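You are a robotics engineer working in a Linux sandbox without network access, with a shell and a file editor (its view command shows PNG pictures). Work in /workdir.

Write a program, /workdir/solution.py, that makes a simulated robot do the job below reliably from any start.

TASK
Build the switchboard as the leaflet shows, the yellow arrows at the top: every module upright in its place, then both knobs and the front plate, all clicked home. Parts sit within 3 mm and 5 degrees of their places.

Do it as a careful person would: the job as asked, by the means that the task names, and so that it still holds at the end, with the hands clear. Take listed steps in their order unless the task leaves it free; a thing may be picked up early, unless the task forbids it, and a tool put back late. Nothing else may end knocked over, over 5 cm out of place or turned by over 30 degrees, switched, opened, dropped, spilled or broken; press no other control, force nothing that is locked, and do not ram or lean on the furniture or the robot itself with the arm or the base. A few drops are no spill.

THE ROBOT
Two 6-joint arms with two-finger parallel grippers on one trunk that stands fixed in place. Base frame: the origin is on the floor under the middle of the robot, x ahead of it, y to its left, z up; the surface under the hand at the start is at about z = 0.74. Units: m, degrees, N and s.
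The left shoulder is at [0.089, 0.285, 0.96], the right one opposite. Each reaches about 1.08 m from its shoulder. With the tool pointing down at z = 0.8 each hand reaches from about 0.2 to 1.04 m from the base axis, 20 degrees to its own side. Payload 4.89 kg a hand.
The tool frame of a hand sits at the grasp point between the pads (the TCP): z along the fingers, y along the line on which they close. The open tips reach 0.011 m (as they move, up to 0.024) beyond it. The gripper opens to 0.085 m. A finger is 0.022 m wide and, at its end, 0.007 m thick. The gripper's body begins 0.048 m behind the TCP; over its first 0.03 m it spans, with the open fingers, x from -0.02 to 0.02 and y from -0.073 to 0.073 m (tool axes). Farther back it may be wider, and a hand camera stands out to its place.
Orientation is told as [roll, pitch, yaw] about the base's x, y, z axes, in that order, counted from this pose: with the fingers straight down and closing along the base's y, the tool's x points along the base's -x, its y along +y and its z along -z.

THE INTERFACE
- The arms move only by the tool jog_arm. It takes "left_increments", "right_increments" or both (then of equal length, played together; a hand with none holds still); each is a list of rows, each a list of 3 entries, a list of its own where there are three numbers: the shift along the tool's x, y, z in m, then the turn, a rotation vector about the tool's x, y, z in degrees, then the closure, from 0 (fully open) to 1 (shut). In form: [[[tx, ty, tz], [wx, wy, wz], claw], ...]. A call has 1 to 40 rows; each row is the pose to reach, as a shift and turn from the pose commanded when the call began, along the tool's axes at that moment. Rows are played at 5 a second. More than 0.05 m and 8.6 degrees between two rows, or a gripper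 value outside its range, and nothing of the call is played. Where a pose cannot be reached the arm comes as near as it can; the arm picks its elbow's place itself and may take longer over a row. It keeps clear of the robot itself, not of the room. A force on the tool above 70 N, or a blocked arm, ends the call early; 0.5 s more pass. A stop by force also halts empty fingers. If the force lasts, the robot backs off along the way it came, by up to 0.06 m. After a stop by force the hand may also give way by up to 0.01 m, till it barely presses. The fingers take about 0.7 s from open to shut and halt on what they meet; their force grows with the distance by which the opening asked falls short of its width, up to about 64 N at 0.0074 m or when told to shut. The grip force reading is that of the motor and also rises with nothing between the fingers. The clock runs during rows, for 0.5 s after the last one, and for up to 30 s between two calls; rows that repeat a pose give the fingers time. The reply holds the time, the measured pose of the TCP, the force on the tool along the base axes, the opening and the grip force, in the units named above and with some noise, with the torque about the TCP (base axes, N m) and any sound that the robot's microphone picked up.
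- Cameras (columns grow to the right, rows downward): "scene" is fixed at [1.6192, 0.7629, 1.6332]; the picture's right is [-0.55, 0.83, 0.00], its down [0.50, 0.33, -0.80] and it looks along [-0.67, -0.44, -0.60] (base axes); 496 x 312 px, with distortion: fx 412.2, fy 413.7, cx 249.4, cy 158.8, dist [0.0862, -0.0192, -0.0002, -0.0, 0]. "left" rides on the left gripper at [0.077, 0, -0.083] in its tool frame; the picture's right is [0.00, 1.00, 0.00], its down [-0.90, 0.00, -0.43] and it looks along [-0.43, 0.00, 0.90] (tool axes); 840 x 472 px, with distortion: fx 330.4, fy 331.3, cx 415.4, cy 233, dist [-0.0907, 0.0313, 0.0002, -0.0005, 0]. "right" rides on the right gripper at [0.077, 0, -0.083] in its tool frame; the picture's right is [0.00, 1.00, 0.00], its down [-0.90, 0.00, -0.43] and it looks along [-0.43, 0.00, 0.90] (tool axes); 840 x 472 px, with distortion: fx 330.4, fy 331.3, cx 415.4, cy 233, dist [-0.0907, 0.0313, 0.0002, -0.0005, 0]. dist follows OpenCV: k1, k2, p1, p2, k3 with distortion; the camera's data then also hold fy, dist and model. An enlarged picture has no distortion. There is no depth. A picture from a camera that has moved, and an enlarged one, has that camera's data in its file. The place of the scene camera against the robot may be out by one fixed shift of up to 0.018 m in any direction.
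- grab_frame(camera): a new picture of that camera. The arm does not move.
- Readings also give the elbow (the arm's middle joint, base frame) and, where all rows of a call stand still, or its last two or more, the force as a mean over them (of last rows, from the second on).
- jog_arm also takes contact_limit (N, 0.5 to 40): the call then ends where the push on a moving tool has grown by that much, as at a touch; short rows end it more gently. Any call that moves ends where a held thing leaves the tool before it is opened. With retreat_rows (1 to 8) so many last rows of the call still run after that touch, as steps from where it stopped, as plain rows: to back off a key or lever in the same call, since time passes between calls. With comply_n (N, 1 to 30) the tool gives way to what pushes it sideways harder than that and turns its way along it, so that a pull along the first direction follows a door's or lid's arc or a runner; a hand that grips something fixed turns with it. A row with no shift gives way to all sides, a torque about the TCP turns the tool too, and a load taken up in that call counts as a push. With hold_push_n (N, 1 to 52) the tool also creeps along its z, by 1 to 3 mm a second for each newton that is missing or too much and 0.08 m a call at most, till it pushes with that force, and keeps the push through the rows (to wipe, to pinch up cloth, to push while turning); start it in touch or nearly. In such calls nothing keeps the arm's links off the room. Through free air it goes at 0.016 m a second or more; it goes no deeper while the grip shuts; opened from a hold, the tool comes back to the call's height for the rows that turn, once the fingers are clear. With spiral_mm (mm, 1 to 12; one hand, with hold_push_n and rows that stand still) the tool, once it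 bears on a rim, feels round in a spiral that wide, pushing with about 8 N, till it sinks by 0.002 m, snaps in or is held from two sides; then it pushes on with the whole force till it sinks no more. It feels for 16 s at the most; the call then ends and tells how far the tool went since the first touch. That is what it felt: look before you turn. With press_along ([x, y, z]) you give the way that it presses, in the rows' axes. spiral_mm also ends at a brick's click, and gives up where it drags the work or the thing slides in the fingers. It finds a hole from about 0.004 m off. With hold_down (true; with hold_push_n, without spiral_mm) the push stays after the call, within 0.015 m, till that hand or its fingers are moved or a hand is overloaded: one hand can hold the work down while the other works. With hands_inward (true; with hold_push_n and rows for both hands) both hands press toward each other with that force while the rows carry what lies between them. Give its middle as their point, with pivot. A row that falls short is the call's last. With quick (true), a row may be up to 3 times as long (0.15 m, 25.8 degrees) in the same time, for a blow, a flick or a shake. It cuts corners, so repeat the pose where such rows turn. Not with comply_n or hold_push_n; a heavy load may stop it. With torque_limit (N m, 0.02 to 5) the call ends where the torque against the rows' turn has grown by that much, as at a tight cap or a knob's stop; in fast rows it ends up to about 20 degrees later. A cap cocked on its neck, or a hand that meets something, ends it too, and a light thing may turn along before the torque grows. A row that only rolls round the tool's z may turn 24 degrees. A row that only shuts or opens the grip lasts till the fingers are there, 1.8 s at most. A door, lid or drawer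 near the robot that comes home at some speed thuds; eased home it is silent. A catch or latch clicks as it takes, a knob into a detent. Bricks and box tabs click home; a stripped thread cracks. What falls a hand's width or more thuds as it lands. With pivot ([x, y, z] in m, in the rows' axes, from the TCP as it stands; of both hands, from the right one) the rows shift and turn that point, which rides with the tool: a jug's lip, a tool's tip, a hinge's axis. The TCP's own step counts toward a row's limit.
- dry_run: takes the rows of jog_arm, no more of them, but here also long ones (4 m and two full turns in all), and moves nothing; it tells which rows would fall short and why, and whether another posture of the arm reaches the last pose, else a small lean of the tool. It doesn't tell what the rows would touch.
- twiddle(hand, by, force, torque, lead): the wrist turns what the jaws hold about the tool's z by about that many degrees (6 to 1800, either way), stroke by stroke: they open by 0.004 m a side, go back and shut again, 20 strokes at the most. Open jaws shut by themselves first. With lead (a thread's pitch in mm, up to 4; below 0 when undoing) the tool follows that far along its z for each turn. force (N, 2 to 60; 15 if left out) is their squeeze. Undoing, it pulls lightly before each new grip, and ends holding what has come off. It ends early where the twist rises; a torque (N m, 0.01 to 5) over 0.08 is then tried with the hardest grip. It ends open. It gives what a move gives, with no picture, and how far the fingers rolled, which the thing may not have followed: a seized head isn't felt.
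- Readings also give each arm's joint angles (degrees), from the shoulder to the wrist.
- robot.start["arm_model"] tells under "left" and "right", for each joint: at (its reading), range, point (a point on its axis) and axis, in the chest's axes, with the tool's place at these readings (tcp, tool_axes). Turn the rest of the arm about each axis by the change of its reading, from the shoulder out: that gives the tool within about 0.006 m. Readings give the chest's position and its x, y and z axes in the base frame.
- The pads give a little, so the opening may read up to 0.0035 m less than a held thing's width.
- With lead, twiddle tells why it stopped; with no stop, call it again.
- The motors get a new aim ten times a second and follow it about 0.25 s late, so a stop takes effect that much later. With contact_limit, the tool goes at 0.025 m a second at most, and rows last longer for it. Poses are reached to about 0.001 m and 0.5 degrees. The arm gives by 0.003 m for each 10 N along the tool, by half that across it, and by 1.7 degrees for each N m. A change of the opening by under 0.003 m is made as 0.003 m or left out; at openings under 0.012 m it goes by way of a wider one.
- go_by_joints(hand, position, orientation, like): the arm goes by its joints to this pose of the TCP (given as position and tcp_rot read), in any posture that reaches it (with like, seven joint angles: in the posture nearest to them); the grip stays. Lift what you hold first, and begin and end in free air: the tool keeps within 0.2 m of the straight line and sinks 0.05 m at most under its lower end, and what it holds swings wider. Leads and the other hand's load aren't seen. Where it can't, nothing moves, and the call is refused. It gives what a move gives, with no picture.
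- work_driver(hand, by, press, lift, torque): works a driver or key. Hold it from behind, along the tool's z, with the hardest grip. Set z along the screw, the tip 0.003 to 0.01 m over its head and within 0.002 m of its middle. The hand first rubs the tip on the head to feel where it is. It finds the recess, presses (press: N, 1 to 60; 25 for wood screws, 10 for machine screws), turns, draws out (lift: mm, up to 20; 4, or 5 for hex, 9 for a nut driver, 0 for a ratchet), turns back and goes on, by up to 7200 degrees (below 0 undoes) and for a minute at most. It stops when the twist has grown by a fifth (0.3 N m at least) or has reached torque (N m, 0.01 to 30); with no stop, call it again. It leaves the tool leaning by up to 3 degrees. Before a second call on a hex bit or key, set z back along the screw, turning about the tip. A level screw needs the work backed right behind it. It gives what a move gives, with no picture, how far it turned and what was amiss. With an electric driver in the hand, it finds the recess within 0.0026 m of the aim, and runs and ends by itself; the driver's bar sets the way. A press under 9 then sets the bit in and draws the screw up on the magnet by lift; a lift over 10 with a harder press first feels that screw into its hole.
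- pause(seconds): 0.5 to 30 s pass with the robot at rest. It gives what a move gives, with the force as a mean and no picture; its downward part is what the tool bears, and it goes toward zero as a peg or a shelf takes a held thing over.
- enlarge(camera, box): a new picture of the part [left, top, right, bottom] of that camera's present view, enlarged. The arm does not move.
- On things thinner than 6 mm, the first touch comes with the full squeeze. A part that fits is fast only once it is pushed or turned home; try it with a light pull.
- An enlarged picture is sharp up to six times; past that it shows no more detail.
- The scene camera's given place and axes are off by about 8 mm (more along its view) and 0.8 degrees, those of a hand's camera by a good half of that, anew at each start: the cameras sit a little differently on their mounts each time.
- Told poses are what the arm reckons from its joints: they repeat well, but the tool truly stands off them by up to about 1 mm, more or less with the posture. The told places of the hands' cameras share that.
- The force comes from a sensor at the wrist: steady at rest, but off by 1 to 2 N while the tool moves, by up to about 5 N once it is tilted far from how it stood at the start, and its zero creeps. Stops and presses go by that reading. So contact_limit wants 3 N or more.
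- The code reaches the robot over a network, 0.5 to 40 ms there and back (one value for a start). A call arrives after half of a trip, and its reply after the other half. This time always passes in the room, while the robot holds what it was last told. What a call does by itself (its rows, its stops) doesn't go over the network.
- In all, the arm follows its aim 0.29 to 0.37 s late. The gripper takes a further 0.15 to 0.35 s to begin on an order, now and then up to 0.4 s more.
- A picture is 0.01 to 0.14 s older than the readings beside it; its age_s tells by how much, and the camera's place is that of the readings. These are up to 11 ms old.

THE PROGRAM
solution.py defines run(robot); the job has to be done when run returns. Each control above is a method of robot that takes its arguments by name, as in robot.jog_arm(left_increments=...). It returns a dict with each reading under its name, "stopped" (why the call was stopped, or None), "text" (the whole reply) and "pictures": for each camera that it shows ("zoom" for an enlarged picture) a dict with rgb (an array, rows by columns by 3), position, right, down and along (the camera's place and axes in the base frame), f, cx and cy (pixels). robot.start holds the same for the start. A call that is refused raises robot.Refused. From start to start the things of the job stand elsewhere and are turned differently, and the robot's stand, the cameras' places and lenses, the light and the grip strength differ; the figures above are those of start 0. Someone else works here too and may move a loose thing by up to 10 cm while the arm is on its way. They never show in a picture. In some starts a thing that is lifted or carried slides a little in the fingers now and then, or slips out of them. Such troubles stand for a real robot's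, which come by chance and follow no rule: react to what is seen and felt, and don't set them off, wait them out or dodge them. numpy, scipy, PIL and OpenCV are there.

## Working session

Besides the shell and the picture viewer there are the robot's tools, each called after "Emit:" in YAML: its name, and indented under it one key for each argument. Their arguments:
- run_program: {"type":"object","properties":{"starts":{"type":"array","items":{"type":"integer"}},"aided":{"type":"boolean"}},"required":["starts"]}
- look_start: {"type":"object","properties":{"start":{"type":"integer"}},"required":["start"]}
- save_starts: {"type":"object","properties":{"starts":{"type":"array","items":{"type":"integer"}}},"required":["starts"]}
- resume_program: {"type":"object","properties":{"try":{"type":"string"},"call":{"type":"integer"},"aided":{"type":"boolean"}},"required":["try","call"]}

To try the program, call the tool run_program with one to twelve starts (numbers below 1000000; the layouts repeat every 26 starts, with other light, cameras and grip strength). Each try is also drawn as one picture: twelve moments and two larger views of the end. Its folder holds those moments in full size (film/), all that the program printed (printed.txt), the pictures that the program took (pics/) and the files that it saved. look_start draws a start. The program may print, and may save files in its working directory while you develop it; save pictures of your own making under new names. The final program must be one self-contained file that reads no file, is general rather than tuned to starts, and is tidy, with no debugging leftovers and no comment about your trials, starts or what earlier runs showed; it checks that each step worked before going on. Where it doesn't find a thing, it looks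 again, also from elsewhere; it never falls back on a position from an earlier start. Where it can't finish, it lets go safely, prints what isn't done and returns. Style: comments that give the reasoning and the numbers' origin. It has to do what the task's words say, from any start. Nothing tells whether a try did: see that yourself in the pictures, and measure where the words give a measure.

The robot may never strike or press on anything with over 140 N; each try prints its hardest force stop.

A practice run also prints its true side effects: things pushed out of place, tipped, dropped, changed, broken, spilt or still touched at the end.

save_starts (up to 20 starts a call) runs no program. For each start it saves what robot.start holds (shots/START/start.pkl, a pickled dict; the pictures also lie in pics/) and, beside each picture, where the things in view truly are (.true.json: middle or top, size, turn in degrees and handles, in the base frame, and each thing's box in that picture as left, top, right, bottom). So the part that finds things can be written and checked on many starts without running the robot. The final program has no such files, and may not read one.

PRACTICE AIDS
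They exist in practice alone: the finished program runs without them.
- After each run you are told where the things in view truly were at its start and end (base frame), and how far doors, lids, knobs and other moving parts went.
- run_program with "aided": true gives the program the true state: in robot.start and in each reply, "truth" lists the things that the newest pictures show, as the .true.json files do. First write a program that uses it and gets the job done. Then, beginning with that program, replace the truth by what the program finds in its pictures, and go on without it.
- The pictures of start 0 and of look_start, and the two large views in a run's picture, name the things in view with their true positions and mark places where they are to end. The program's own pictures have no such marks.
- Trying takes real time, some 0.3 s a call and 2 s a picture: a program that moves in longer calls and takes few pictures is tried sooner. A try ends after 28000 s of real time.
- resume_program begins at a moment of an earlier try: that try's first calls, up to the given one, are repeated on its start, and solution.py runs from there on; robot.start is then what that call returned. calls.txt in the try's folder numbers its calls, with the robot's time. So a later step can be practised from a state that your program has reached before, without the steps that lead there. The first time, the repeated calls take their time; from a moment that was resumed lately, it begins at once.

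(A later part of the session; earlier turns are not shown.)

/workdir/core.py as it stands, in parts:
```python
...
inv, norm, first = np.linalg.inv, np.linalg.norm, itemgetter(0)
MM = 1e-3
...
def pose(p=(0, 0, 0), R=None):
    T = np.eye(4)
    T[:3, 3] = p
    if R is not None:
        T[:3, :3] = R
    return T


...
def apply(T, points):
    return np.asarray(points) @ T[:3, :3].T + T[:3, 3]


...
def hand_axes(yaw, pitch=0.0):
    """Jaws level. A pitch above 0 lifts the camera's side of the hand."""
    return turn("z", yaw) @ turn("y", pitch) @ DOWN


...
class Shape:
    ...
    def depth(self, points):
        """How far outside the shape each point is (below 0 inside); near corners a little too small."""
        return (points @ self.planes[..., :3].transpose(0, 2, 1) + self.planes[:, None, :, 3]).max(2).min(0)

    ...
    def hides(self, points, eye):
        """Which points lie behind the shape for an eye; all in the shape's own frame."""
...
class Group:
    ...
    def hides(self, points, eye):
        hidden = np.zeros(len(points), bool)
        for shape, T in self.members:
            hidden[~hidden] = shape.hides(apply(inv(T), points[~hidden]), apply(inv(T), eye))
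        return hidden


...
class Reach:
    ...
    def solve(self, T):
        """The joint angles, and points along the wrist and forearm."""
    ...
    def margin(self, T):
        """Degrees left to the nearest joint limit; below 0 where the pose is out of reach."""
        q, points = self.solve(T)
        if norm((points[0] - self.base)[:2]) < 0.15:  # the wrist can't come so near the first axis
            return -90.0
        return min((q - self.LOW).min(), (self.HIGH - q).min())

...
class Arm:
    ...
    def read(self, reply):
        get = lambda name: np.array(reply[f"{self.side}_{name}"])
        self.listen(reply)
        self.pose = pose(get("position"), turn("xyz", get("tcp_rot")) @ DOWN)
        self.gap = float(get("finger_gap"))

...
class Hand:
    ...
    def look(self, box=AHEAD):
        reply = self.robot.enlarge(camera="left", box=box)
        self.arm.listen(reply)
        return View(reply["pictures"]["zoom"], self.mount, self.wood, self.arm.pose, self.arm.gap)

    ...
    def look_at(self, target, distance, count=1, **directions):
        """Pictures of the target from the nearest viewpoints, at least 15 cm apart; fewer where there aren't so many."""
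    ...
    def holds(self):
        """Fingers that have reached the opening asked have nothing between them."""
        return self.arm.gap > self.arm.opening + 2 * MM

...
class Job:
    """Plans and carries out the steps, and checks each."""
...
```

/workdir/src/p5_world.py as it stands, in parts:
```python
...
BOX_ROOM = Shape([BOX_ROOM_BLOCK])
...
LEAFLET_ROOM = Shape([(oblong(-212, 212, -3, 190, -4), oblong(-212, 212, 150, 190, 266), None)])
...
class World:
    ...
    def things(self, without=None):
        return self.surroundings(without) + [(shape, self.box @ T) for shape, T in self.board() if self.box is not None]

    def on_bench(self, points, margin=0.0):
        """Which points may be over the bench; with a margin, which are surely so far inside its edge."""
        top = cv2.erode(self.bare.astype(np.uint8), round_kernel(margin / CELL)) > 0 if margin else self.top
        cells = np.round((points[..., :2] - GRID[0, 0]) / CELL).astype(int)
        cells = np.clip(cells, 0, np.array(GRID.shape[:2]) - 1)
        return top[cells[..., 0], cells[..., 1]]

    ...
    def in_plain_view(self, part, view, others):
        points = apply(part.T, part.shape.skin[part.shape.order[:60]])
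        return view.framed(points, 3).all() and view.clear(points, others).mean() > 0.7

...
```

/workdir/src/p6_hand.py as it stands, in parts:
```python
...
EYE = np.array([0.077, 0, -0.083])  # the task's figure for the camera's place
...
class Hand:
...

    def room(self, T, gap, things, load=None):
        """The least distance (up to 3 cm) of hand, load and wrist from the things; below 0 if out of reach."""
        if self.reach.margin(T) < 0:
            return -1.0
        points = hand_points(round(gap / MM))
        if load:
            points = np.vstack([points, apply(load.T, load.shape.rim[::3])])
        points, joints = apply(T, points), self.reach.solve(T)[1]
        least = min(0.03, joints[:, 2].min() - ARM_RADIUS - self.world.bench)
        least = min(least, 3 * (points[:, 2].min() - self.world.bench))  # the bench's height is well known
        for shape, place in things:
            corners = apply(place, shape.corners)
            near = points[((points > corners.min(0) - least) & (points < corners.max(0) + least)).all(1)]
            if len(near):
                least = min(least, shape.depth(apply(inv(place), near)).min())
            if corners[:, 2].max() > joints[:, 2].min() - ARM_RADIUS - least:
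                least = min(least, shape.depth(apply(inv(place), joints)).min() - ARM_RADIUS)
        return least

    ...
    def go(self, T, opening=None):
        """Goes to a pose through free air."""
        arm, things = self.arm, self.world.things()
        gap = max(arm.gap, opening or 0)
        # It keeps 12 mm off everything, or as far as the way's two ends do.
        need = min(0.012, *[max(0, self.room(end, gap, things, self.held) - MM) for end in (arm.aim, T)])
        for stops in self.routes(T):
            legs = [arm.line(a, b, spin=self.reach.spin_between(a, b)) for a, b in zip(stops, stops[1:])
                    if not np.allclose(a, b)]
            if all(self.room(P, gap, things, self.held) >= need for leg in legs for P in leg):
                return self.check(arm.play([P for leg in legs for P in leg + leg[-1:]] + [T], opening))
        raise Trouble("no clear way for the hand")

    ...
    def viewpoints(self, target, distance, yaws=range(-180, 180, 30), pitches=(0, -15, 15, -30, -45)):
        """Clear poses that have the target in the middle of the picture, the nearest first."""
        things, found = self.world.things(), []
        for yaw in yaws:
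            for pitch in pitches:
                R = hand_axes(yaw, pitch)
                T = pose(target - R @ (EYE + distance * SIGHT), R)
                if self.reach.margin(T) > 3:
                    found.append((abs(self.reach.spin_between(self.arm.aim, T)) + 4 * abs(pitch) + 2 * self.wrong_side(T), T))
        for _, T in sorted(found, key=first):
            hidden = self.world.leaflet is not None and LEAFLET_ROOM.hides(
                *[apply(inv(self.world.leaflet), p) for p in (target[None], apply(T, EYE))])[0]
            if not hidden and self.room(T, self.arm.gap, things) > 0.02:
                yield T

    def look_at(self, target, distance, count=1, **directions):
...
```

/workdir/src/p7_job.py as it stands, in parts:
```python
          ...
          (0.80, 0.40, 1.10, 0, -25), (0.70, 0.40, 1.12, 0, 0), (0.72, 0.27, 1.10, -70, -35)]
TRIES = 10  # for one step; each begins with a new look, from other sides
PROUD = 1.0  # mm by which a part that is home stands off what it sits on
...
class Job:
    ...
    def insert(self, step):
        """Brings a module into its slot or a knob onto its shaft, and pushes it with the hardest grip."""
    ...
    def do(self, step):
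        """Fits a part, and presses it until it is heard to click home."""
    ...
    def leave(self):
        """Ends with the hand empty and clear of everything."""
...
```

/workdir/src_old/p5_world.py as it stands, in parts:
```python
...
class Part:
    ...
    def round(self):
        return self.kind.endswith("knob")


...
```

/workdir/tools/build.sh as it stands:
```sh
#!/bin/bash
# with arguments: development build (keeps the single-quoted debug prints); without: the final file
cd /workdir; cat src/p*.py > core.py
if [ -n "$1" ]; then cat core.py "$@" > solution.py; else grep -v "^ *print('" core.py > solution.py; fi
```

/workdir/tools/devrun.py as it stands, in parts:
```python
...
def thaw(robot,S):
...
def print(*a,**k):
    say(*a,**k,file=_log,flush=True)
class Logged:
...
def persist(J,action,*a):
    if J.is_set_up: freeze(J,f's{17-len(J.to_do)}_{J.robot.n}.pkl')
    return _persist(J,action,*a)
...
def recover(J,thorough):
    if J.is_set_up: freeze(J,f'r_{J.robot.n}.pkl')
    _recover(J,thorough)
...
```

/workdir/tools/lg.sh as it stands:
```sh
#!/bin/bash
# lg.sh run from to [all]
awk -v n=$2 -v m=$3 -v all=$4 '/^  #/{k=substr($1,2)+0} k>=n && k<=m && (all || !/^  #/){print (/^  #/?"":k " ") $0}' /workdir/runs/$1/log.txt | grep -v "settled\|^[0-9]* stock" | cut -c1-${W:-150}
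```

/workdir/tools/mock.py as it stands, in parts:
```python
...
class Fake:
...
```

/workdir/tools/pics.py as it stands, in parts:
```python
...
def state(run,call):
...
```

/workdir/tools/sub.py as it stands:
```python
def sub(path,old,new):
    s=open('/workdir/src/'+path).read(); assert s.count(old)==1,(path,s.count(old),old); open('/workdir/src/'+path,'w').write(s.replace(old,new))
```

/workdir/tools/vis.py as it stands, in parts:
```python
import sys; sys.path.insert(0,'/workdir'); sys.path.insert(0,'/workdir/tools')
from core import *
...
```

```bash
cd /workdir; cat tools/pics.py; ls runs/021_start38/pics | awk -F_ '$1>=620 && $1<=640' | grep png
```

```text
"""python3 tools/pics.py run_folder cols scale n n n ...  -> view/a.png   (n = call numbers of log.txt)"""
import sys,cv2,glob,json,re,pickle; from vis import *
import functools
@functools.lru_cache(None)
def index(run):
    d=f'/workdir/runs/{run}'; files=sorted(glob.glob(d+'/pics/*_zoom.png'),key=lambda f:int(f.split('/')[-1].split('_')[0])); out={}; k=0; last=None
    for l in open(d+'/log.txt'):
        if not l.startswith('  #'): continue
        w=l.split(); n=int(w[0][1:])
        if w[1]=='look':
            if k<len(files): out[n]=(files[k],last)
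            k+=1
        else:
            m=re.search(r'\[([^\]]*)\] \[([^\]]*)\] F \[[^\]]*\] \[[^\]]*\] (\S+)',l)
            last=(pose(eval(m[1]),turn('xyz',eval(m[2]))@DOWN),float(m[3]))
    return out
def state(run,call):
    fs=[(int(f.split('_')[-1][:-4]),f) for f in glob.glob(f'/workdir/runs/{run}/[sr]*_*.pkl')]
    S=pickle.load(open(max([f for f in fs if f[0]<=call] or [min(fs)])[1],'rb'))
    w=World(); P=lambda ps:[Part(*p) for p in ps]
    w.bench,w.box,w.stand,w.leaflet=S['bench'],S['box'],S['stand'],S['leaflet']
    w.top=np.unpackbits(S['top'])[:w.top.size].reshape(w.top.shape)>0
    w.bare=np.unpackbits(S.get('bare',S['top']))[:w.top.size].reshape(w.top.shape)>0
    w.loose,w.fitted=P(S['loose']),P(S['fitted'])
    return w,S
def getview(run,n,S):
    f,(T,gap)=index(run)[n]; p=json.load(open(f[:-3]+'json')); p['rgb']=cv2.imread(f)[...,::-1].copy()
    return View(p,S['mount'],S['wood'],T,gap)
if __name__=='__main__':
  d,cols,sc=sys.argv[1],int(sys.argv[2]),float(sys.argv[3])
  ims=[]
  for a in sys.argv[4:]:
    dd,n=(a.split(':') if ':' in a else (d,a)); d=dd
    im=cv2.imread(index(dd)[int(n)][0])[...,::-1].copy()
    cv2.putText(im,dd[4:]+':'+n,(8,28),0,0.9,(255,0,255),2); ims.append(im)
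  sheet(ims,cols,'/workdir/view/a.png',sc)
621_zoom.png
623_zoom.png
625_zoom.png
631_zoom.png
637_zoom.png
```

```bash
cd /workdir; tools/lg.sh 021_start38 615 640 1 | grep look; python3 tools/pics.py 021_start38 3 0.6 625 627 629 633 635 637; W=260 tools/lg.sh 021_start45 80 88 1 | cut -c1-200;  W=260 tools/lg.sh 021_start45 366 378 1 | cut -c1-200
```

```text
  #625 look
  #627 look
  #629 look
  #633 look
  #635 look
  #637 look
  #80 look
80 box [0.92 0.99] [0.4753 0.6987] -0.18
  #81 170.7 26 [ 0.0069 -0.0659  0.0991]  [0.9135, 0.0597, 0.8679] [0.0, -19.8, -85.0] F [0.6, 1.5, 0.4] [-0.17, 0.1, -0.01] 0.0394 0.1
  #82 171.7 2 [0.0105 0.     0.0281]  [0.913, 0.06, 0.8379] [0.2, -20.3, -85.6] F [0.8, 0.9, 0.4] [-0.09, 0.14, -0.03] 0.0394 0.0
  #83 172.6 1 [0.     0.0005 0.    ]  [0.9143, 0.0597, 0.8381] [0.2, -20.3, -85.6] F [0.7, 1.0, 0.4] [-0.1, 0.13, -0.01] 0.0394 0.1
  #84 173.4 1 [ 0.0004 -0.0008  0.0001]  [0.9131, 0.0602, 0.8381] [0.3, -20.3, -85.6] F [0.6, 0.8, 0.5] [-0.07, 0.12, -0.02] 0.0394 0.1
  #85 175.2 7 [ 0.0069 -0.0001  0.0188] {'contact_limit': 4} [0.9131, 0.06, 0.8233] [0.2, -20.3, -85.6] F [0.5, 1.3, 1.2] [-0.13, 0.14, -0.02] 0.0394 0.0 stopped in row 7 (left hand): the force on the
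85 press at 1.3504828564390656
  #86 178.6 9 [-0.  0.  0.] {'hold_push_n': 50} [0.9129, 0.0605, 0.8214] [0.3, -20.8, -85.7] F [-13.1, 3.0, 50.2] [0.18, 0.79, 0.02] 0.0381 35.3 heard: snap
86 pressed -0.6148374196836628 1
  #87 179.6 3 [-0.017   0.0008 -0.0433]  [0.914, 0.0593, 0.8377] [0.0, -19.4, -85.2] F [0.6, 0.6, 0.1] [-0.06, 0.1, -0.02] 0.0384 0.1 stopped in row 3 (left hand): the held thing left the tool; the co
  #88 180.6 2 [-0.0093 -0.0004 -0.0287]  [0.9135, 0.0598, 0.8678] [0.3, -19.9, -85.3] F [1.0, 1.2, -0.4] [-0.17, 0.16, -0.04] 0.0384 0.2
88 == light switch
  #366 694.2 15 [-0.0946 -0.0441  0.0334]  [0.7792, 0.0182, 0.9759] [0.3, -14.9, -0.4] F [-0.7, -0.2, 0.4] [0.05, -0.06, -0.01] 0.0568 0.1
  #367 look
  #368 697.1 11 [ 0.0092 -0.087   0.0165]  [0.7744, -0.0687, 0.9571] [-0.1, -29.9, 60.3] F [-1.4, -1.1, 0.3] [0.12, -0.14, -0.07] 0.0568 0.1
  #369 look
369 true light dimmer [0.823, 0.016, 0.788] -86.0 0
369 astray dimmer [0.8387 0.0123 0.7952] [0.8233 0.0166 0.7881] [-0.0092 -0.0084  0.9999] 0.38 0.92 8845
369 recover True []
  #370 709.7 6 [-0.1406  0.0247  0.0691]  [0.8304, 0.0788, 0.9676] [-0.1, 0.0, 60.1] F [0.5, 0.0, 0.1] [0.01, 0.05, -0.05] 0.0568 0.1
  #371 look
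371 box [0.92 0.97] [0.213 0.602] -0.06
  #372 712.1 7 [ 0.0572 -0.0245  0.1022]  [0.8228, 0.0174, 0.865] [0.5, -0.1, 93.5] F [0.5, 0.4, 0.4] [-0.05, 0.04, 0.0] 0.0401 0.0
  #373 713.1 2 [ 0.0006 -0.0007  0.0295]  [0.8232, 0.0167, 0.836] [-0.2, 0.1, 94.0] F [0.4, 0.0, 0.2] [0.0, 0.05, -0.02] 0.0401 0.1
  #374 715.0 7 [-0.      0.0001  0.02  ] {'contact_limit': 4} [0.8237, 0.017, 0.8208] [-0.2, 0.1, 94.0] F [0.0, 0.2, 1.5] [-0.03, 0.03, -0.01] 0.0401 0.1 stopped in row 7 (left hand): the force on the
374 press at 1.2595479416695408
  #375 717.0 9 [-0.  0.  0.] {'hold_push_n': 50} [0.8242, 0.0164, 0.8193] [0.3, 0.0, 94.0] F [0.3, 0.1, 0.7] [-0.01, 0.05, -0.01] 0.0435 0.5 heard: snap stops so far: 1, the hardest at 70 N stopped in
375 pressed -0.26824144656207444 1
  #376 718.2 3 [-0.0006  0.0011 -0.0462]  [0.8232, 0.0175, 0.8654] [-0.2, 0.2, 93.9] F [0.4, 0.3, 0.6] [-0.03, 0.05, -0.03] 0.0394 0.0 stops so far: 1, the hardest at 70 N
376 == five-pin insert
  #377 721.2 12 [-0.0668  0.38   -0.0075]  [0.4396, 0.0589, 0.871] [0.0, -0.2, 51.7] F [0.5, 0.1, 0.4] [-0.01, 0.07, -0.03] 0.0568 0.0 stops so far: 1, the hardest at 70 N
  #378 look
```

View /workdir/view/a.png

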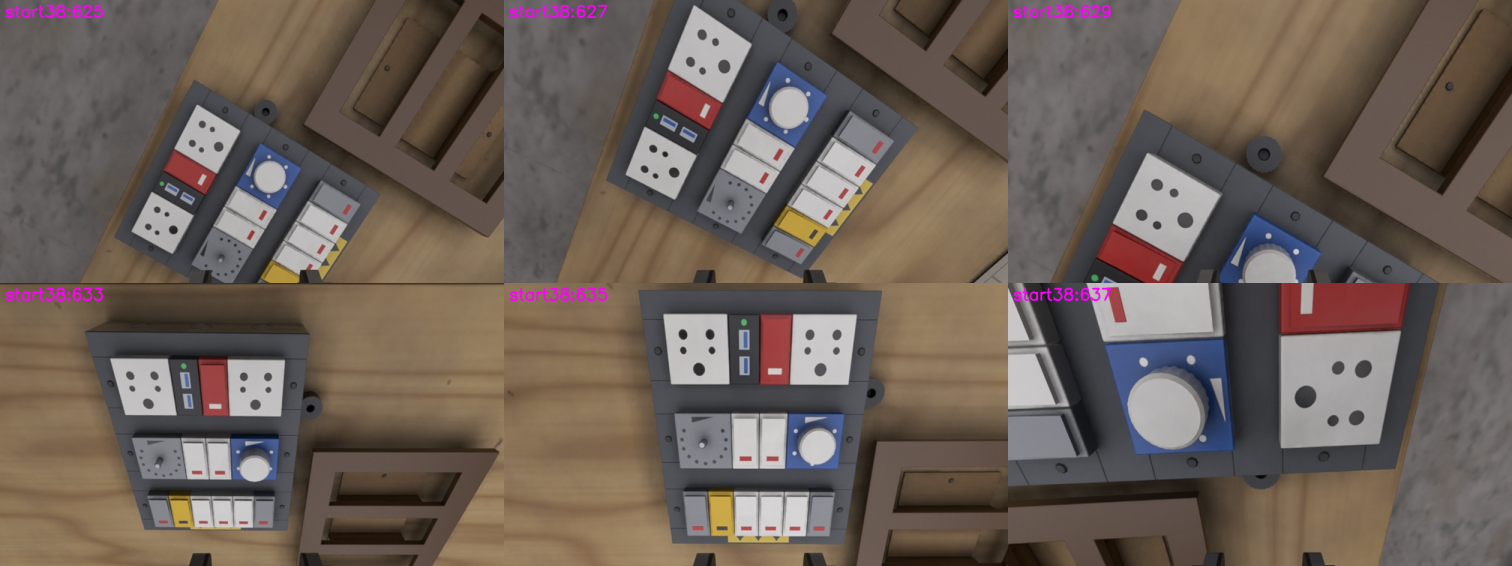

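```bash
cd /workdir; W=200 tools/lg.sh 021_start45 545 600 1 | cut -c1-150 | grep -v "look$"; cat tools/c6.py | head -40
```

```text
  #545 1009.1 8 [-0.1689  0.123  -0.097 ]  [0.8263, 0.2922, 0.8434] [0.2, 30.2, 149.9] F [0.0, 0.0, 0.0] [0.06, 0.04, 0.02] 0.0235 29.4 stops so far: 
546 held black knob 0.96 [ 0.3617 -0.3115 -0.1822] [-0.0383 -0.2185 -0.0881]
  #547 1010.0 1 [-0.015   0.0008  0.0269]  [0.8271, 0.2913, 0.812] [-0.1, 29.8, 149.8] F [-0.2, 0.4, 0.3] [0.03, 0.08, -0.01] 0.0235 28.5 stops so far
  #548 1013.3 14 [-0.0248  0.0001  0.0434] {'contact_limit': 4} [0.8272, 0.2912, 0.768] [-0.1, 29.8, 149.8] F [-0.2, 0.5, 1.8] [0.03, 0.08, 0.01] 0.02
548 put 0.3803933728117048
  #549 1014.5 1 [0. 0. 0.]  [0.8271, 0.2912, 0.7679] [-0.1, 29.8, 149.8] F [-0.1, 0.5, 0.5] [0.02, 0.08, 0.01] 0.0357 0.1 stops so far: 1, the hardest
  #550 1016.0 4 [-0.     0.    -0.085]  [0.7904, 0.3127, 0.842] [-0.1, 29.8, 149.8] F [0.1, 0.3, 0.0] [0.03, 0.08, -0.02] 0.0357 0.1 stops so far: 1, 
  #551 1017.8 6 [0.052  0.0002 0.0155]  [0.836, 0.2855, 0.8541] [-0.1, 0.4, 149.8] F [0.6, -0.4, -0.2] [0.06, 0.09, -0.01] 0.0357 0.0 stops so far: 1,
  #553 1019.7 3 [ 0.0002 -0.0009  0.0497]  [0.8364, 0.2857, 0.8044] [0.2, -0.3, 150.3] F [0.9, -0.2, -0.2] [0.06, 0.13, -0.01] 0.0357 0.0 stops so far
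  #554 1022.1 9 [ 0.0005 -0.0007  0.035 ] {'contact_limit': 5} [0.8371, 0.2861, 0.7698] [-0.3, -0.1, 149.8] F [0.8, -0.3, 0.2] [0.03, 0.11, -0.02] 0.0
  #555 1023.5 1 [-0.0001  0.0001  0.0004]  [0.8374, 0.2863, 0.7698] [0.3, 0.1, 150.3] F [0.6, 0.3, 2.5] [-0.03, 0.12, -0.03] 0.0235 29.1 stops so far:
555 took black knob [0.837  0.286  0.7482] 0.0235 0
  #556 1024.6 2 [ 0.0001  0.0004 -0.075 ]  [0.8371, 0.2864, 0.8443] [0.4, 0.1, 150.3] F [0.7, -0.4, -0.3] [0.07, 0.11, -0.02] 0.0235 28.6 stops so far
556 Trouble: no clear way for the hand
  #557 1025.9 1 [-0.  0.  0.]  [0.8371, 0.2862, 0.8442] [0.3, 0.1, 150.3] F [0.4, -0.4, 0.0] [0.09, 0.07, -0.02] 0.0235 29.0 stops so far: 1, the hard
  #558 1027.0 2 [ 0.0001  0.0002 -0.036 ]  [0.837, 0.2862, 0.8799] [0.3, 0.1, 150.3] F [0.4, -0.1, -0.3] [0.04, 0.05, -0.02] 0.0235 28.8 stops so far:
  #559 1029.8 11 [-0.2597  0.2241  0.0358]  [0.5002, 0.2218, 0.8442] [0.4, 0.1, 150.3] F [0.8, -0.2, -0.1] [0.05, 0.13, -0.02] 0.0235 29.0 stops so fa
560 held black knob 0.91 [ 0.0799 -0.3023 -0.2998] [-0.0312  0.199   0.0045]
  #561 1030.7 1 [0.0009 0.0016 0.0297]  [0.5, 0.2195, 0.8145] [0.1, -0.2, 150.3] F [0.4, 0.1, 0.3] [0.0, 0.04, -0.03] 0.0235 28.4 stops so far: 1, the
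  #562 1034.0 14 [ 0.0002 -0.0001  0.05  ] {'contact_limit': 4} [0.5005, 0.2197, 0.7695] [0.1, -0.2, 150.3] F [0.8, -0.3, 0.7] [-0.01, 0.11, -0.04] 0.
562 put -0.002350152837005126
  #563 1035.2 1 [0. 0. 0.]  [0.5005, 0.2197, 0.7695] [0.1, -0.2, 150.3] F [0.7, -0.1, 0.3] [0.0, 0.11, -0.03] 0.0357 0.0 stops so far: 1, the hardest 
  #564 1036.6 4 [ 0.     0.    -0.085]  [0.5008, 0.2201, 0.8546] [0.1, -0.2, 150.3] F [0.9, -0.2, -0.5] [0.04, 0.12, -0.02] 0.0357 0.0 stops so far: 1
  #565 1038.0 4 [-0.0217  0.0005 -0.0666]  [0.4815, 0.2301, 0.9209] [0.1, 0.0, 149.8] F [0.5, -0.3, -0.2] [0.07, 0.07, -0.03] 0.0357 0.2 stops so far:
  #567 1041.8 12 [ 0.2707 -0.2272 -0.0795]  [0.8297, 0.291, 1.0004] [-0.3, 0.0, 150.2] F [0.9, 0.4, -0.4] [-0.03, 0.11, -0.02] 0.0357 0.1 stops so far
  #569 1044.1 8 [0.089  0.2028 0.0321]  [0.8066, 0.0711, 0.9674] [0.2, 0.0, 149.8] F [0.6, 0.4, 0.2] [-0.06, 0.09, -0.01] 0.0357 0.1 stops so far: 1, 
570 box [0.93 0.97] [0.8187 0.6559] -0.03
570 recover True []
  #571 1047.5 11 [-0.3403  0.0249  0.1131]  [0.4989, 0.2194, 0.8549] [0.0, -0.1, 150.3] F [1.2, -0.3, 0.1] [0.07, 0.19, -0.03] 0.0357 0.1 stops so far
  #573 1049.5 3 [ 0.0004 -0.0013  0.0505]  [0.4997, 0.2207, 0.8048] [0.0, -0.1, 149.8] F [0.9, 0.0, 0.3] [0.0, 0.15, -0.02] 0.0357 0.0 stops so far: 1
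  #574 1051.9 9 [0.0003 0.0002 0.0354] {'contact_limit': 5} [0.5005, 0.2201, 0.7689] [0.0, 0.0, 149.8] F [0.8, -0.3, 0.1] [0.04, 0.11, -0.01] 0.0357 0
  #575 1053.3 1 [-0.0007  0.0001 -0.0005]  [0.4996, 0.2209, 0.77] [0.0, 0.0, 150.3] F [0.8, -0.1, -0.4] [0.03, 0.12, -0.03] 0.0235 28.8 stops so far: 
575 took black knob [0.4998 0.2204 0.7482] 0.0235 0
  #576 1054.3 2 [-0.     0.    -0.075]  [0.499, 0.221, 0.8451] [0.0, -0.1, 150.3] F [1.0, 0.1, -0.4] [0.03, 0.13, -0.04] 0.0235 28.9 stops so far: 1, 
576 Trouble: no clear way for the hand
  #577 1055.8 1 [ 0. -0.  0.]  [0.4993, 0.2209, 0.8451] [0.0, 0.0, 150.3] F [1.1, 0.0, -0.5] [0.04, 0.16, -0.04] 0.0235 29.2 stops so far: 1, the hard
  #578 1056.8 2 [-0.      0.     -0.0351]  [0.4997, 0.2209, 0.8799] [0.0, 0.0, 150.3] F [0.6, -0.4, -0.9] [0.09, 0.08, -0.01] 0.0235 28.9 stops so far
  #579 1058.0 3 [0.0003 0.0006 0.0349]  [0.4992, 0.2195, 0.8447] [0.0, 0.0, 150.3] F [0.9, 0.3, -0.1] [-0.01, 0.13, -0.03] 0.0235 29.0 stops so far: 1
580 held black knob 0.91 [-0.5685 -0.2109 -0.3623] [-0.0097  0.1868  0.0047]
  #581 1058.9 1 [ 0.0006 -0.0006  0.0301]  [0.5004, 0.2198, 0.8144] [0.0, 0.0, 150.3] F [0.8, 0.0, -0.1] [-0.01, 0.12, -0.02] 0.0235 28.3 stops so far
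  #582 1062.2 14 [0.   0.   0.05] {'contact_limit': 4} [0.5004, 0.2201, 0.7697] [0.0, 0.0, 150.3] F [0.3, -0.5, 0.9] [0.04, 0.03, -0.02] 0.0235 28.6 s
582 put 0.06291526643076306
  #583 1063.6 1 [-0.  0.  0.]  [0.5004, 0.2201, 0.7696] [0.0, 0.0, 150.3] F [0.8, -0.2, 0.1] [0.03, 0.08, -0.02] 0.0357 0.0 stops so far: 1, the harde
  #584 1065.1 4 [-0.     0.    -0.085]  [0.5001, 0.2202, 0.8545] [0.0, 0.0, 150.3] F [0.8, 0.1, -0.7] [0.0, 0.1, -0.05] 0.0357 0.1 stops so far: 1, th
  #585 1072.8 35 [ 0.0103  0.0183 -0.0668]  [0.5005, 0.1986, 0.9215] [0.1, -0.1, -89.8] F [0.9, -0.2, -0.4] [0.03, 0.13, -0.04] 0.0357 0.1 stops so fa
  #587 1075.2 4 [ 0.0138 -0.001  -0.0785]  [0.4994, 0.2125, 0.9998] [0.0, 0.0, -90.3] F [0.6, 0.1, -0.4] [0.0, 0.07, -0.02] 0.0357 0.1 stops so far: 1
  #589 1078.3 12 [-0.1705  0.3266  0.0325]  [0.8256, 0.0412, 0.9657] [-0.4, 0.2, -89.8] F [0.5, -0.2, -0.2] [0.06, 0.06, -0.04] 0.0357 0.1 stops so fa
590 box [0.92 0.99] [-0.0399 -0.0768] -0.05
590 recover True []
  #591 1082.0 12 [ 0.1803 -0.3245  0.1142]  [0.5003, 0.2211, 0.8532] [0.2, -0.2, -89.8] F [1.3, 0.0, -0.2] [-0.01, 0.18, -0.02] 0.0357 0.0 stops so fa
  #593 1084.2 3 [ 0.0004 -0.0005  0.0488]  [0.5, 0.2219, 0.8049] [-0.1, 0.2, -90.3] F [0.6, -0.6, 0.3] [0.12, 0.08, -0.02] 0.0357 0.1 stops so far: 1,
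  #594 1086.6 9 [-0.0007 -0.      0.0355] {'contact_limit': 5} [0.5002, 0.2204, 0.7687] [0.1, -0.2, -89.8] F [1.0, -0.2, 0.3] [0.05, 0.14, -0.01] 0.03
  #595 1088.0 1 [ 0.0009 -0.0003 -0.0007]  [0.4996, 0.2214, 0.7698] [-0.1, 0.2, -90.3] F [1.5, -0.1, -0.8] [0.01, 0.19, -0.03] 0.0241 29.5 stops so fa
595 took black knob [0.4999 0.2213 0.7482] 0.0241 0
  #596 1089.0 2 [ 0.0003 -0.0001 -0.075 ]  [0.4995, 0.2219, 0.8445] [-0.2, 0.2, -90.3] F [1.1, -0.3, -0.9] [0.05, 0.16, -0.04] 0.0241 29.4 stops so fa
  #597 1092.1 12 [-0.2038  0.3297 -0.0162]  [0.8283, 0.017, 0.8606] [0.0, 0.2, -86.6] F [1.3, -0.1, -0.5] [0.03, 0.18, 0.0] 0.0241 29.1 stops so far: 
598 held black knob 0.96 [ 0.1785  0.1911 -0.314 ] [ 0.0128 -0.6815 -0.0002]
598 box [0.94 0.97] [0.0792 0.0532] 0.06
  #599 1093.6 2 [-0.0011 -0.0003  0.0171]  [0.8282, 0.016, 0.8432] [0.2, 0.9, -86.1] F [0.8, -0.3, -0.3] [0.03, 0.11, -0.04] 0.0241 29.5 stops so far:
  #600 1095.3 6 [-0.0003 -0.0001  0.019 ] {'contact_limit': 5} [0.8285, 0.0161, 0.8291] [0.2, 0.9, -86.1] F [0.7, -0.2, 0.4] [0.06, 0.13, 0.0] 0.0241 
600 proud 1.6175728426093272
from pics import *
from mock import Fake,desc
import time
np.set_printoptions(precision=3,suppress=True,linewidth=200)
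for run,call in [('019_start1',560),('019_start2',495),('019_start4',558)]:
    W,S=state(run,call)
    J=Job(Fake()); J.world=J.hand.world=W; J.arm.aim=J.arm.pose=pose(HOME,DOWN)
    part=[p for p in W.loose if p.round and not p.upright][0]
    step=[s for s in J.to_do if s.kind==part.kind][0]
    print(run,part.kind,part.middle,part.T[:3,2])
    print(' places',len(J.free_places(part,part.middle)))
    for sides in (['foot'],['side','end']):
        hs=list(islice(J.handholds(part,sides),6)); print(' ',sides,[desc(h[0]) for h in hs])
    g=J.grip_to_ready(part,step); print('  ready',g and desc(g.T))
    part.T=rested(part.kind,'foot',0,np.array([0.5,0.22,W.bench])); g=J.grip_for_seat(part,step); print('  seat',g and desc(g.T))
```

```bash
cd /workdir; python3 - <<'EOF'
import pickle,glob
S=pickle.load(open(sorted(glob.glob('shots/*/start.pkl'))[0],'rb'))
print(S['arm_model']['left']['range'], S['arm_model']['left']['at'])
EOF
cd tools; python3 - <<'EOF'
from pics import *
from mock import Fake,desc
W,S=state('021_start45',576)
J=Job(Fake()); J.world=J.hand.world=W; vars(J.hand.reach).update(S['reach'])
for yaw in (146,147,148,149,150,151,152):
    T=pose([0.8283,0.017,0.86],hand_axes(yaw)); print(yaw,J.hand.reach.solve(T)[0].round(1),round(J.hand.reach.margin(T),1))
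EOF
```

```text
[[-170.0, 170.0], [-95.0, 112.0], [0.0, 0.0], [2.0, 164.0], [-66.0, 273.0], [-170.0, 170.0], [-175.0, 175.0]] [-11.92, 4.68, 0.0, 106.87, 111.53, 90.01, -11.89]
146 [ 18.8  60.7  39.   99.7  90.  164.8] 8.2
147 [ 18.8  60.7  39.   99.7  90.  165.8] 7.2
148 [ 18.8  60.7  39.   99.7  90.  166.8] 6.2
149 [ 18.8  60.7  39.   99.7  90.  167.8] 5.2
150 [ 18.8  60.7  39.   99.7  90.  168.8] 4.2
151 [ 18.8  60.7  39.   99.7  90.  169.8] 3.2
152 [ 18.8  60.7  39.   99.7  90.  170.8] 2.2
```

```bash
cd /workdir; cat > /tmp/e4.py <<'EOF'
import sys; sys.path.insert(0,'/workdir/tools')
from sub import sub
sub('p6_hand.py','''    def room(self, T, gap, things, load=None):
        """The least distance (up to 3 cm) of hand, load and wrist from the things; below 0 if out of reach."""
        if self.reach.margin(T) < 0:''','''    def room(self, T, gap, things, load=None, slack=0):
        """The least distance (up to 3 cm) of hand, load and wrist from the things; below 0 if out of reach."""
        if self.reach.margin(T) < -slack:''')
sub('p6_hand.py','''        gap = max(arm.gap, opening or 0)
        # It keeps 12 mm off everything, or as far as the way's two ends do.
        need = min(0.012, *[max(0, self.room(end, gap, things, self.held) - MM) for end in (arm.aim, T)])
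''','''
        def room(P):  # a pose was planned before the load was measured, so it may use the joints' last 1.5 degrees
            return self.room(P, max(arm.gap, opening or 0), things, self.held, slack=1.5)

        # It keeps 12 mm off everything, or as far as the way's two ends do.
        need = min(0.012, *[max(0, room(end) - MM) for end in (arm.aim, T)])
''')
sub('p6_hand.py','''            if all(self.room(P, gap, things, self.held) >= need for leg in legs for P in leg):''','''            if all(room(P) >= need for leg in legs for P in leg):''')
sub('p6_hand.py','''        for _, T in sorted(found, key=first):
            hidden = self.world.leaflet is not None and LEAFLET_ROOM.hides(
                *[apply(inv(self.world.leaflet), p) for p in (target[None], apply(T, EYE))])[0]
            if not hidden and self.room(T, self.arm.gap, things) > 0.02:
                yield T
''','''        for _, T in sorted(found, key=first):
            if not self.world.screens(target, apply(T, EYE)) and self.room(T, self.arm.gap, things) > 0.02:
                yield T
''')
sub('p5_world.py','''    def on_bench(self, points, margin=0.0):''','''    def screens(self, point, eye):
        """Whether the leaflet or the box stands between an eye and a point that is outside them."""
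        return any(room.depth(apply(inv(T), point[None]))[0] > MM and room.hides(apply(inv(T), point[None]), apply(inv(T), eye))[0]
                   for room, T in [(LEAFLET_ROOM, self.leaflet), (BOX_ROOM, self.box)] if T is not None)

    def on_bench(self, points, margin=0.0):''')
EOF
python3 /tmp/e4.py; grep -n "def approach" -A 26 src/p7_job.py
```

```text
218:    def approach(self, part, step):
219-        """Brings the hand in front of a part, planning anew after each close look. Returns the part and the plan."""
220-        world, hand, arm, kind = self.world, self.hand, self.arm, part.kind
221-        for looks in range(4):
222-            plan = self.plan(part, step)
223-            if plan:
224-                before = backed(plan.T, STAND_OFF)
225-                if looks and norm(before[:3, 3] - arm.aim[:3, 3]) < 0.025 and angle_between(before, arm.aim) < 16:
226-                    return part, plan
227-                hand.go(before, plan.opening)
228-                if looks > (0 if part.astray else 2):
229-                    return part, plan
230-                views = [hand.look()]
231-            else:  # from afar it may have been seen wrongly
232-                views = [] if looks else hand.look_at(part.middle, 0.33 if part.flat else 0.22)
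233-            if not views:
234-                break
235-            part = world.confirm(part, views[0])
236-            world.observe(views[0])
237-            if part is None or part.kind != kind:
238-                raise Trouble(f"the {kind} isn't where it was")
239-        raise Trouble(f"no way to take the {kind}")
240-
241-    def take(self, part, plan):
242-        """Closes on a part, checks its width, and lifts it."""
243-        world, hand, arm = self.world, self.hand, self.arm
244-        T, width, opening, before = plan.T, plan.width, plan.opening, backed(plan.T, STAND_OFF)
```

```bash
cd /workdir; cat > /tmp/e5.py <<'EOF'
import sys; sys.path.insert(0,'/workdir/tools')
from sub import sub
sub('p7_job.py','''        world, hand, arm, kind = self.world, self.hand, self.arm, part.kind
        for looks in range(4):''','''        world, hand, arm, kind = self.world, self.hand, self.arm, part.kind
        hidden = False  # from where the hand comes; then the picture from elsewhere has to do
        for looks in range(4):''')
sub('p7_job.py','''                if looks > (0 if part.astray else 2):
                    return part, plan
                views = [hand.look()]
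''','''                if looks > (0 if part.astray or hidden else 2):
                    return part, plan
                view = hand.look()
                hidden = not (part.flat or part.astray or world.in_plain_view(part, view, world.things(without=part)))
                views = hand.look_at(part.middle, 0.22) if hidden else [view]
''')
sub('p5_world.py','''        return any(room.depth(apply(inv(T), point[None]))[0] > MM and room.hides(apply(inv(T), point[None]), apply(inv(T), eye))[0]
                   for room, T in [(LEAFLET_ROOM, self.leaflet), (BOX_ROOM, self.box)] if T is not None)
''','''        rooms = [(room, apply(inv(T), point[None]), apply(inv(T), eye))
                 for room, T in [(LEAFLET_ROOM, self.leaflet), (BOX_ROOM, self.box)] if T is not None]
        return any(room.depth(point)[0] > MM and room.hides(point, eye)[0] for room, point, eye in rooms)
''')
EOF
python3 /tmp/e5.py; cat > tools/res.py <<'EOF'

def run(robot):
    S=pickle.loads(base64.b64decode(STATE))
    J=thaw(Logged(robot,CALL),S)
    try:
        J.hand.held=None if not J.hand.holds() else J.hand.held
        J.recover(False)
        while J.to_do:
            print('==',J.to_do[0].kind); J.persist(J.do,J.to_do[0]); J.to_do.pop(0)
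        print('The switchboard is built.')
    except Exception: print(traceback.format_exc())
    J.leave()
EOF
python3 - <<'EOF'
import base64,glob
print(sorted(glob.glob('/workdir/runs/021_start38/r_*')))
open('/workdir/tools/state.py','w').write(f"\nCALL=621\nSTATE={base64.b64encode(open('/workdir/runs/021_start38/r_621.pkl','rb').read())!r}\n")
EOF
tools/build.sh tools/devrun.py tools/state.py tools/res.py; python3 -c "import solution"; sed -n '619,624p' runs/021_start38/calls.txt | cut -c1-120
```

```text
['/workdir/runs/021_start38/r_174.pkl', '/workdir/runs/021_start38/r_291.pkl', '/workdir/runs/021_start38/r_343.pkl', '/workdir/runs/021_start38/r_507.pkl', '/workdir/runs/021_start38/r_557.pkl', '/workdir/runs/021_start38/r_621.pkl', '/workdir/runs/021_start38/r_629.pkl', '/workdir/runs/021_start38/r_637.pkl', '/workdir/runs/021_start38/r_679.pkl', '/workdir/runs/021_start38/r_701.pkl', '/workdir/runs/021_start38/r_709.pkl', '/workdir/runs/021_start38/r_717.pkl', '/workdir/runs/021_start38/r_725.pkl', '/workdir/runs/021_start38/r_747.pkl']
619 1142.1 s jog_arm
620 1143.3 s jog_arm
621 1144.1 s jog_arm
622 1144.9 s jog_arm
623 1145.9 s jog_arm
624 1147.7 s jog_arm
```

Emit:
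resume_program:
  try: "021_start38"
  call: 621

```text
start 38: the program ran to its end; ended at 1580 s after 206 calls; force stops 0; side effects: none; picture: runs/022_start38/film.png
truly, at the start (base frame, m): switchboard box middle [0.873, 0.249, 0.763], turned 179.0 degrees; two-way switch middle [0.561, 0.273, 0.758], turned 169.0 degrees; light switch middle [0.726, 0.303, 0.751], turned 152.0 degrees; light switch middle [0.499, 0.081, 0.751], turned 172.0 degrees; light switch middle [0.741, 0.012, 0.751], turned -83.0 degrees; bell push middle [0.347, 0.057, 0.751], turned -28.0 degrees; two-way switch middle [0.415, 0.15, 0.751], turned 70.0 degrees; fan regulator middle [0.849, 0.068, 0.762], turned 166.0 degrees; light switch middle [0.675, 0.025, 0.758], turned -169.0 degrees; light switch middle [0.53, 0.182, 0.758], turned 156.0 degrees; light dimmer middle [0.756, 0.088, 0.762], turned 68.0 degrees; five-pin insert middle [0.622, 0.138, 0.756], turned 172.0 degrees; power switch middle [0.44, 0.241, 0.758], turned 166.0 degrees; phone charger insert middle [0.862, 0.002, 0.75], turned 82.0 degrees; five-pin insert middle [0.482, -0.074, 0.756], turned -44.0 degrees; white fan knob middle [1.008, 0.289, 0.748], turned 70.0 degrees
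truly, at the end (base frame, m): switchboard box middle [0.88, 0.249, 0.763], turned -180.0 degrees; two-way switch middle [0.936, 0.183, 0.783], turned -180.0 degrees; light switch middle [0.891, 0.249, 0.783], turned -180.0 degrees; light switch middle [0.869, 0.183, 0.783], turned 180.0 degrees; light switch middle [0.868, 0.249, 0.783], turned -180.0 degrees; bell push middle [0.846, 0.183, 0.783], turned -180.0 degrees; two-way switch middle [0.824, 0.183, 0.783], turned -180.0 degrees; fan regulator middle [0.925, 0.249, 0.787], turned -180.0 degrees; light switch middle [0.891, 0.183, 0.783], turned -180.0 degrees; light switch middle [0.914, 0.183, 0.783], turned -180.0 degrees; light dimmer middle [0.835, 0.249, 0.787], turned -180.0 degrees; five-pin insert middle [0.834, 0.315, 0.781], turned -180.0 degrees; power switch middle [0.891, 0.315, 0.783], turned -180.0 degrees; phone charger insert middle [0.868, 0.315, 0.781], turned -180.0 degrees; five-pin insert middle [0.924, 0.315, 0.781], turned -180.0 degrees; white fan knob middle [0.925, 0.249, 0.806], turned 132.0 degrees
```

```bash
cd /workdir; tools/lg.sh 022_start38 0 9999 | grep -v "astray\|box \[" | head -50
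```

```text
627 recover True []
627 == black knob
637 Trouble: the fingers didn't close on the black knob
643 recover True []
647 Trouble: the black knob isn't where it was
657 recover True []
659 seen black knob 0.9761904761904762 2.1305865710857987
659 Trouble: no way to take the black knob
667 recover True []
671 Trouble: the black knob isn't where it was
677 recover True []
691 plate 24.5 0.9230295566502463 [1.0854 0.1308 0.7651]
693 Trouble: no way to take the black knob
699 recover True []
701 Trouble: the black knob isn't where it was
707 recover True []
709 Trouble: no way to take the black knob
715 recover True []
723 took black knob [0.977  0.2827 0.7486] 0.0231 8
726 held black knob 0.86 [-0.0263  0.2205  0.5275] [-0.0054 -1.0683  0.0006]
728 put -0.6109521675845553
737 took black knob [0.5005 0.2195 0.7486] 0.0228 60
740 held black knob 0.83 [ 0.3631 -0.1936  1.4187] [-0.007   0.2178 -0.0598]
742 put -0.5775027179921732
749 took black knob [0.5008 0.2167 0.7524] 0.0231 44
752 held black knob 0.99 [-1.6006  0.1677 -0.0586] [ 0.0099 -0.779   0.0492]
754 put -0.2897628546024711
761 took black knob [0.5014 0.216  0.7486] 0.0237 0
764 held black knob 0.94 [ 0.6264 -0.1195  0.0398] [ 0.0065 -0.2392  0.0088]
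766 proud 1.3711104054683343
768 pushed -6.128889594531728
771 == front plate
773 seen front plate 0.974155069582505 0.4463692789064152
776 took front plate [1.0845 0.131  0.7688] 0.0195 50
779 held front plate 0.89 [-0.7388  0.068  -0.0007] [ 0.154  -0.1486  0.0232]
781 put 0.19469513999237353
785 seen front plate 0.8753709198813057 1.0469227597874808
787 seen front plate 0.8970588235294118 0.6615039046608341
789 seen front plate 0.9169139465875371 0.8417273862438321
793 took front plate [0.6128 0.1264 0.7447] 0.0195 0
796 held front plate 0.94 [-0.6292  0.2322 -0.7634] [-0.0507 -0.4486  0.057 ]
798 held front plate 0.91 [-0.1661 -0.1205  0.0977] [ 0.1702 -0.1428 -0.076 ]
802 proud 10.314411667856294
808 plate lies [1.0378 0.6006 1.2264 1.6636] [-0.0952 -0.4099] 0.8221153846153846
813 press at 1.8000000000000724
814 pressed 0.13098237011493347 1
821 press at 0.580909827635083
822 pressed 0.280909827635116 1
824 The switchboard is built.
```

```bash
cd /workdir; sed -i 's/^TRIES = 10 /TRIES = 12 /' src/p7_job.py; tools/build.sh tools/devrun.py; python3 -c "import solution"
```

```text
(no output)
```

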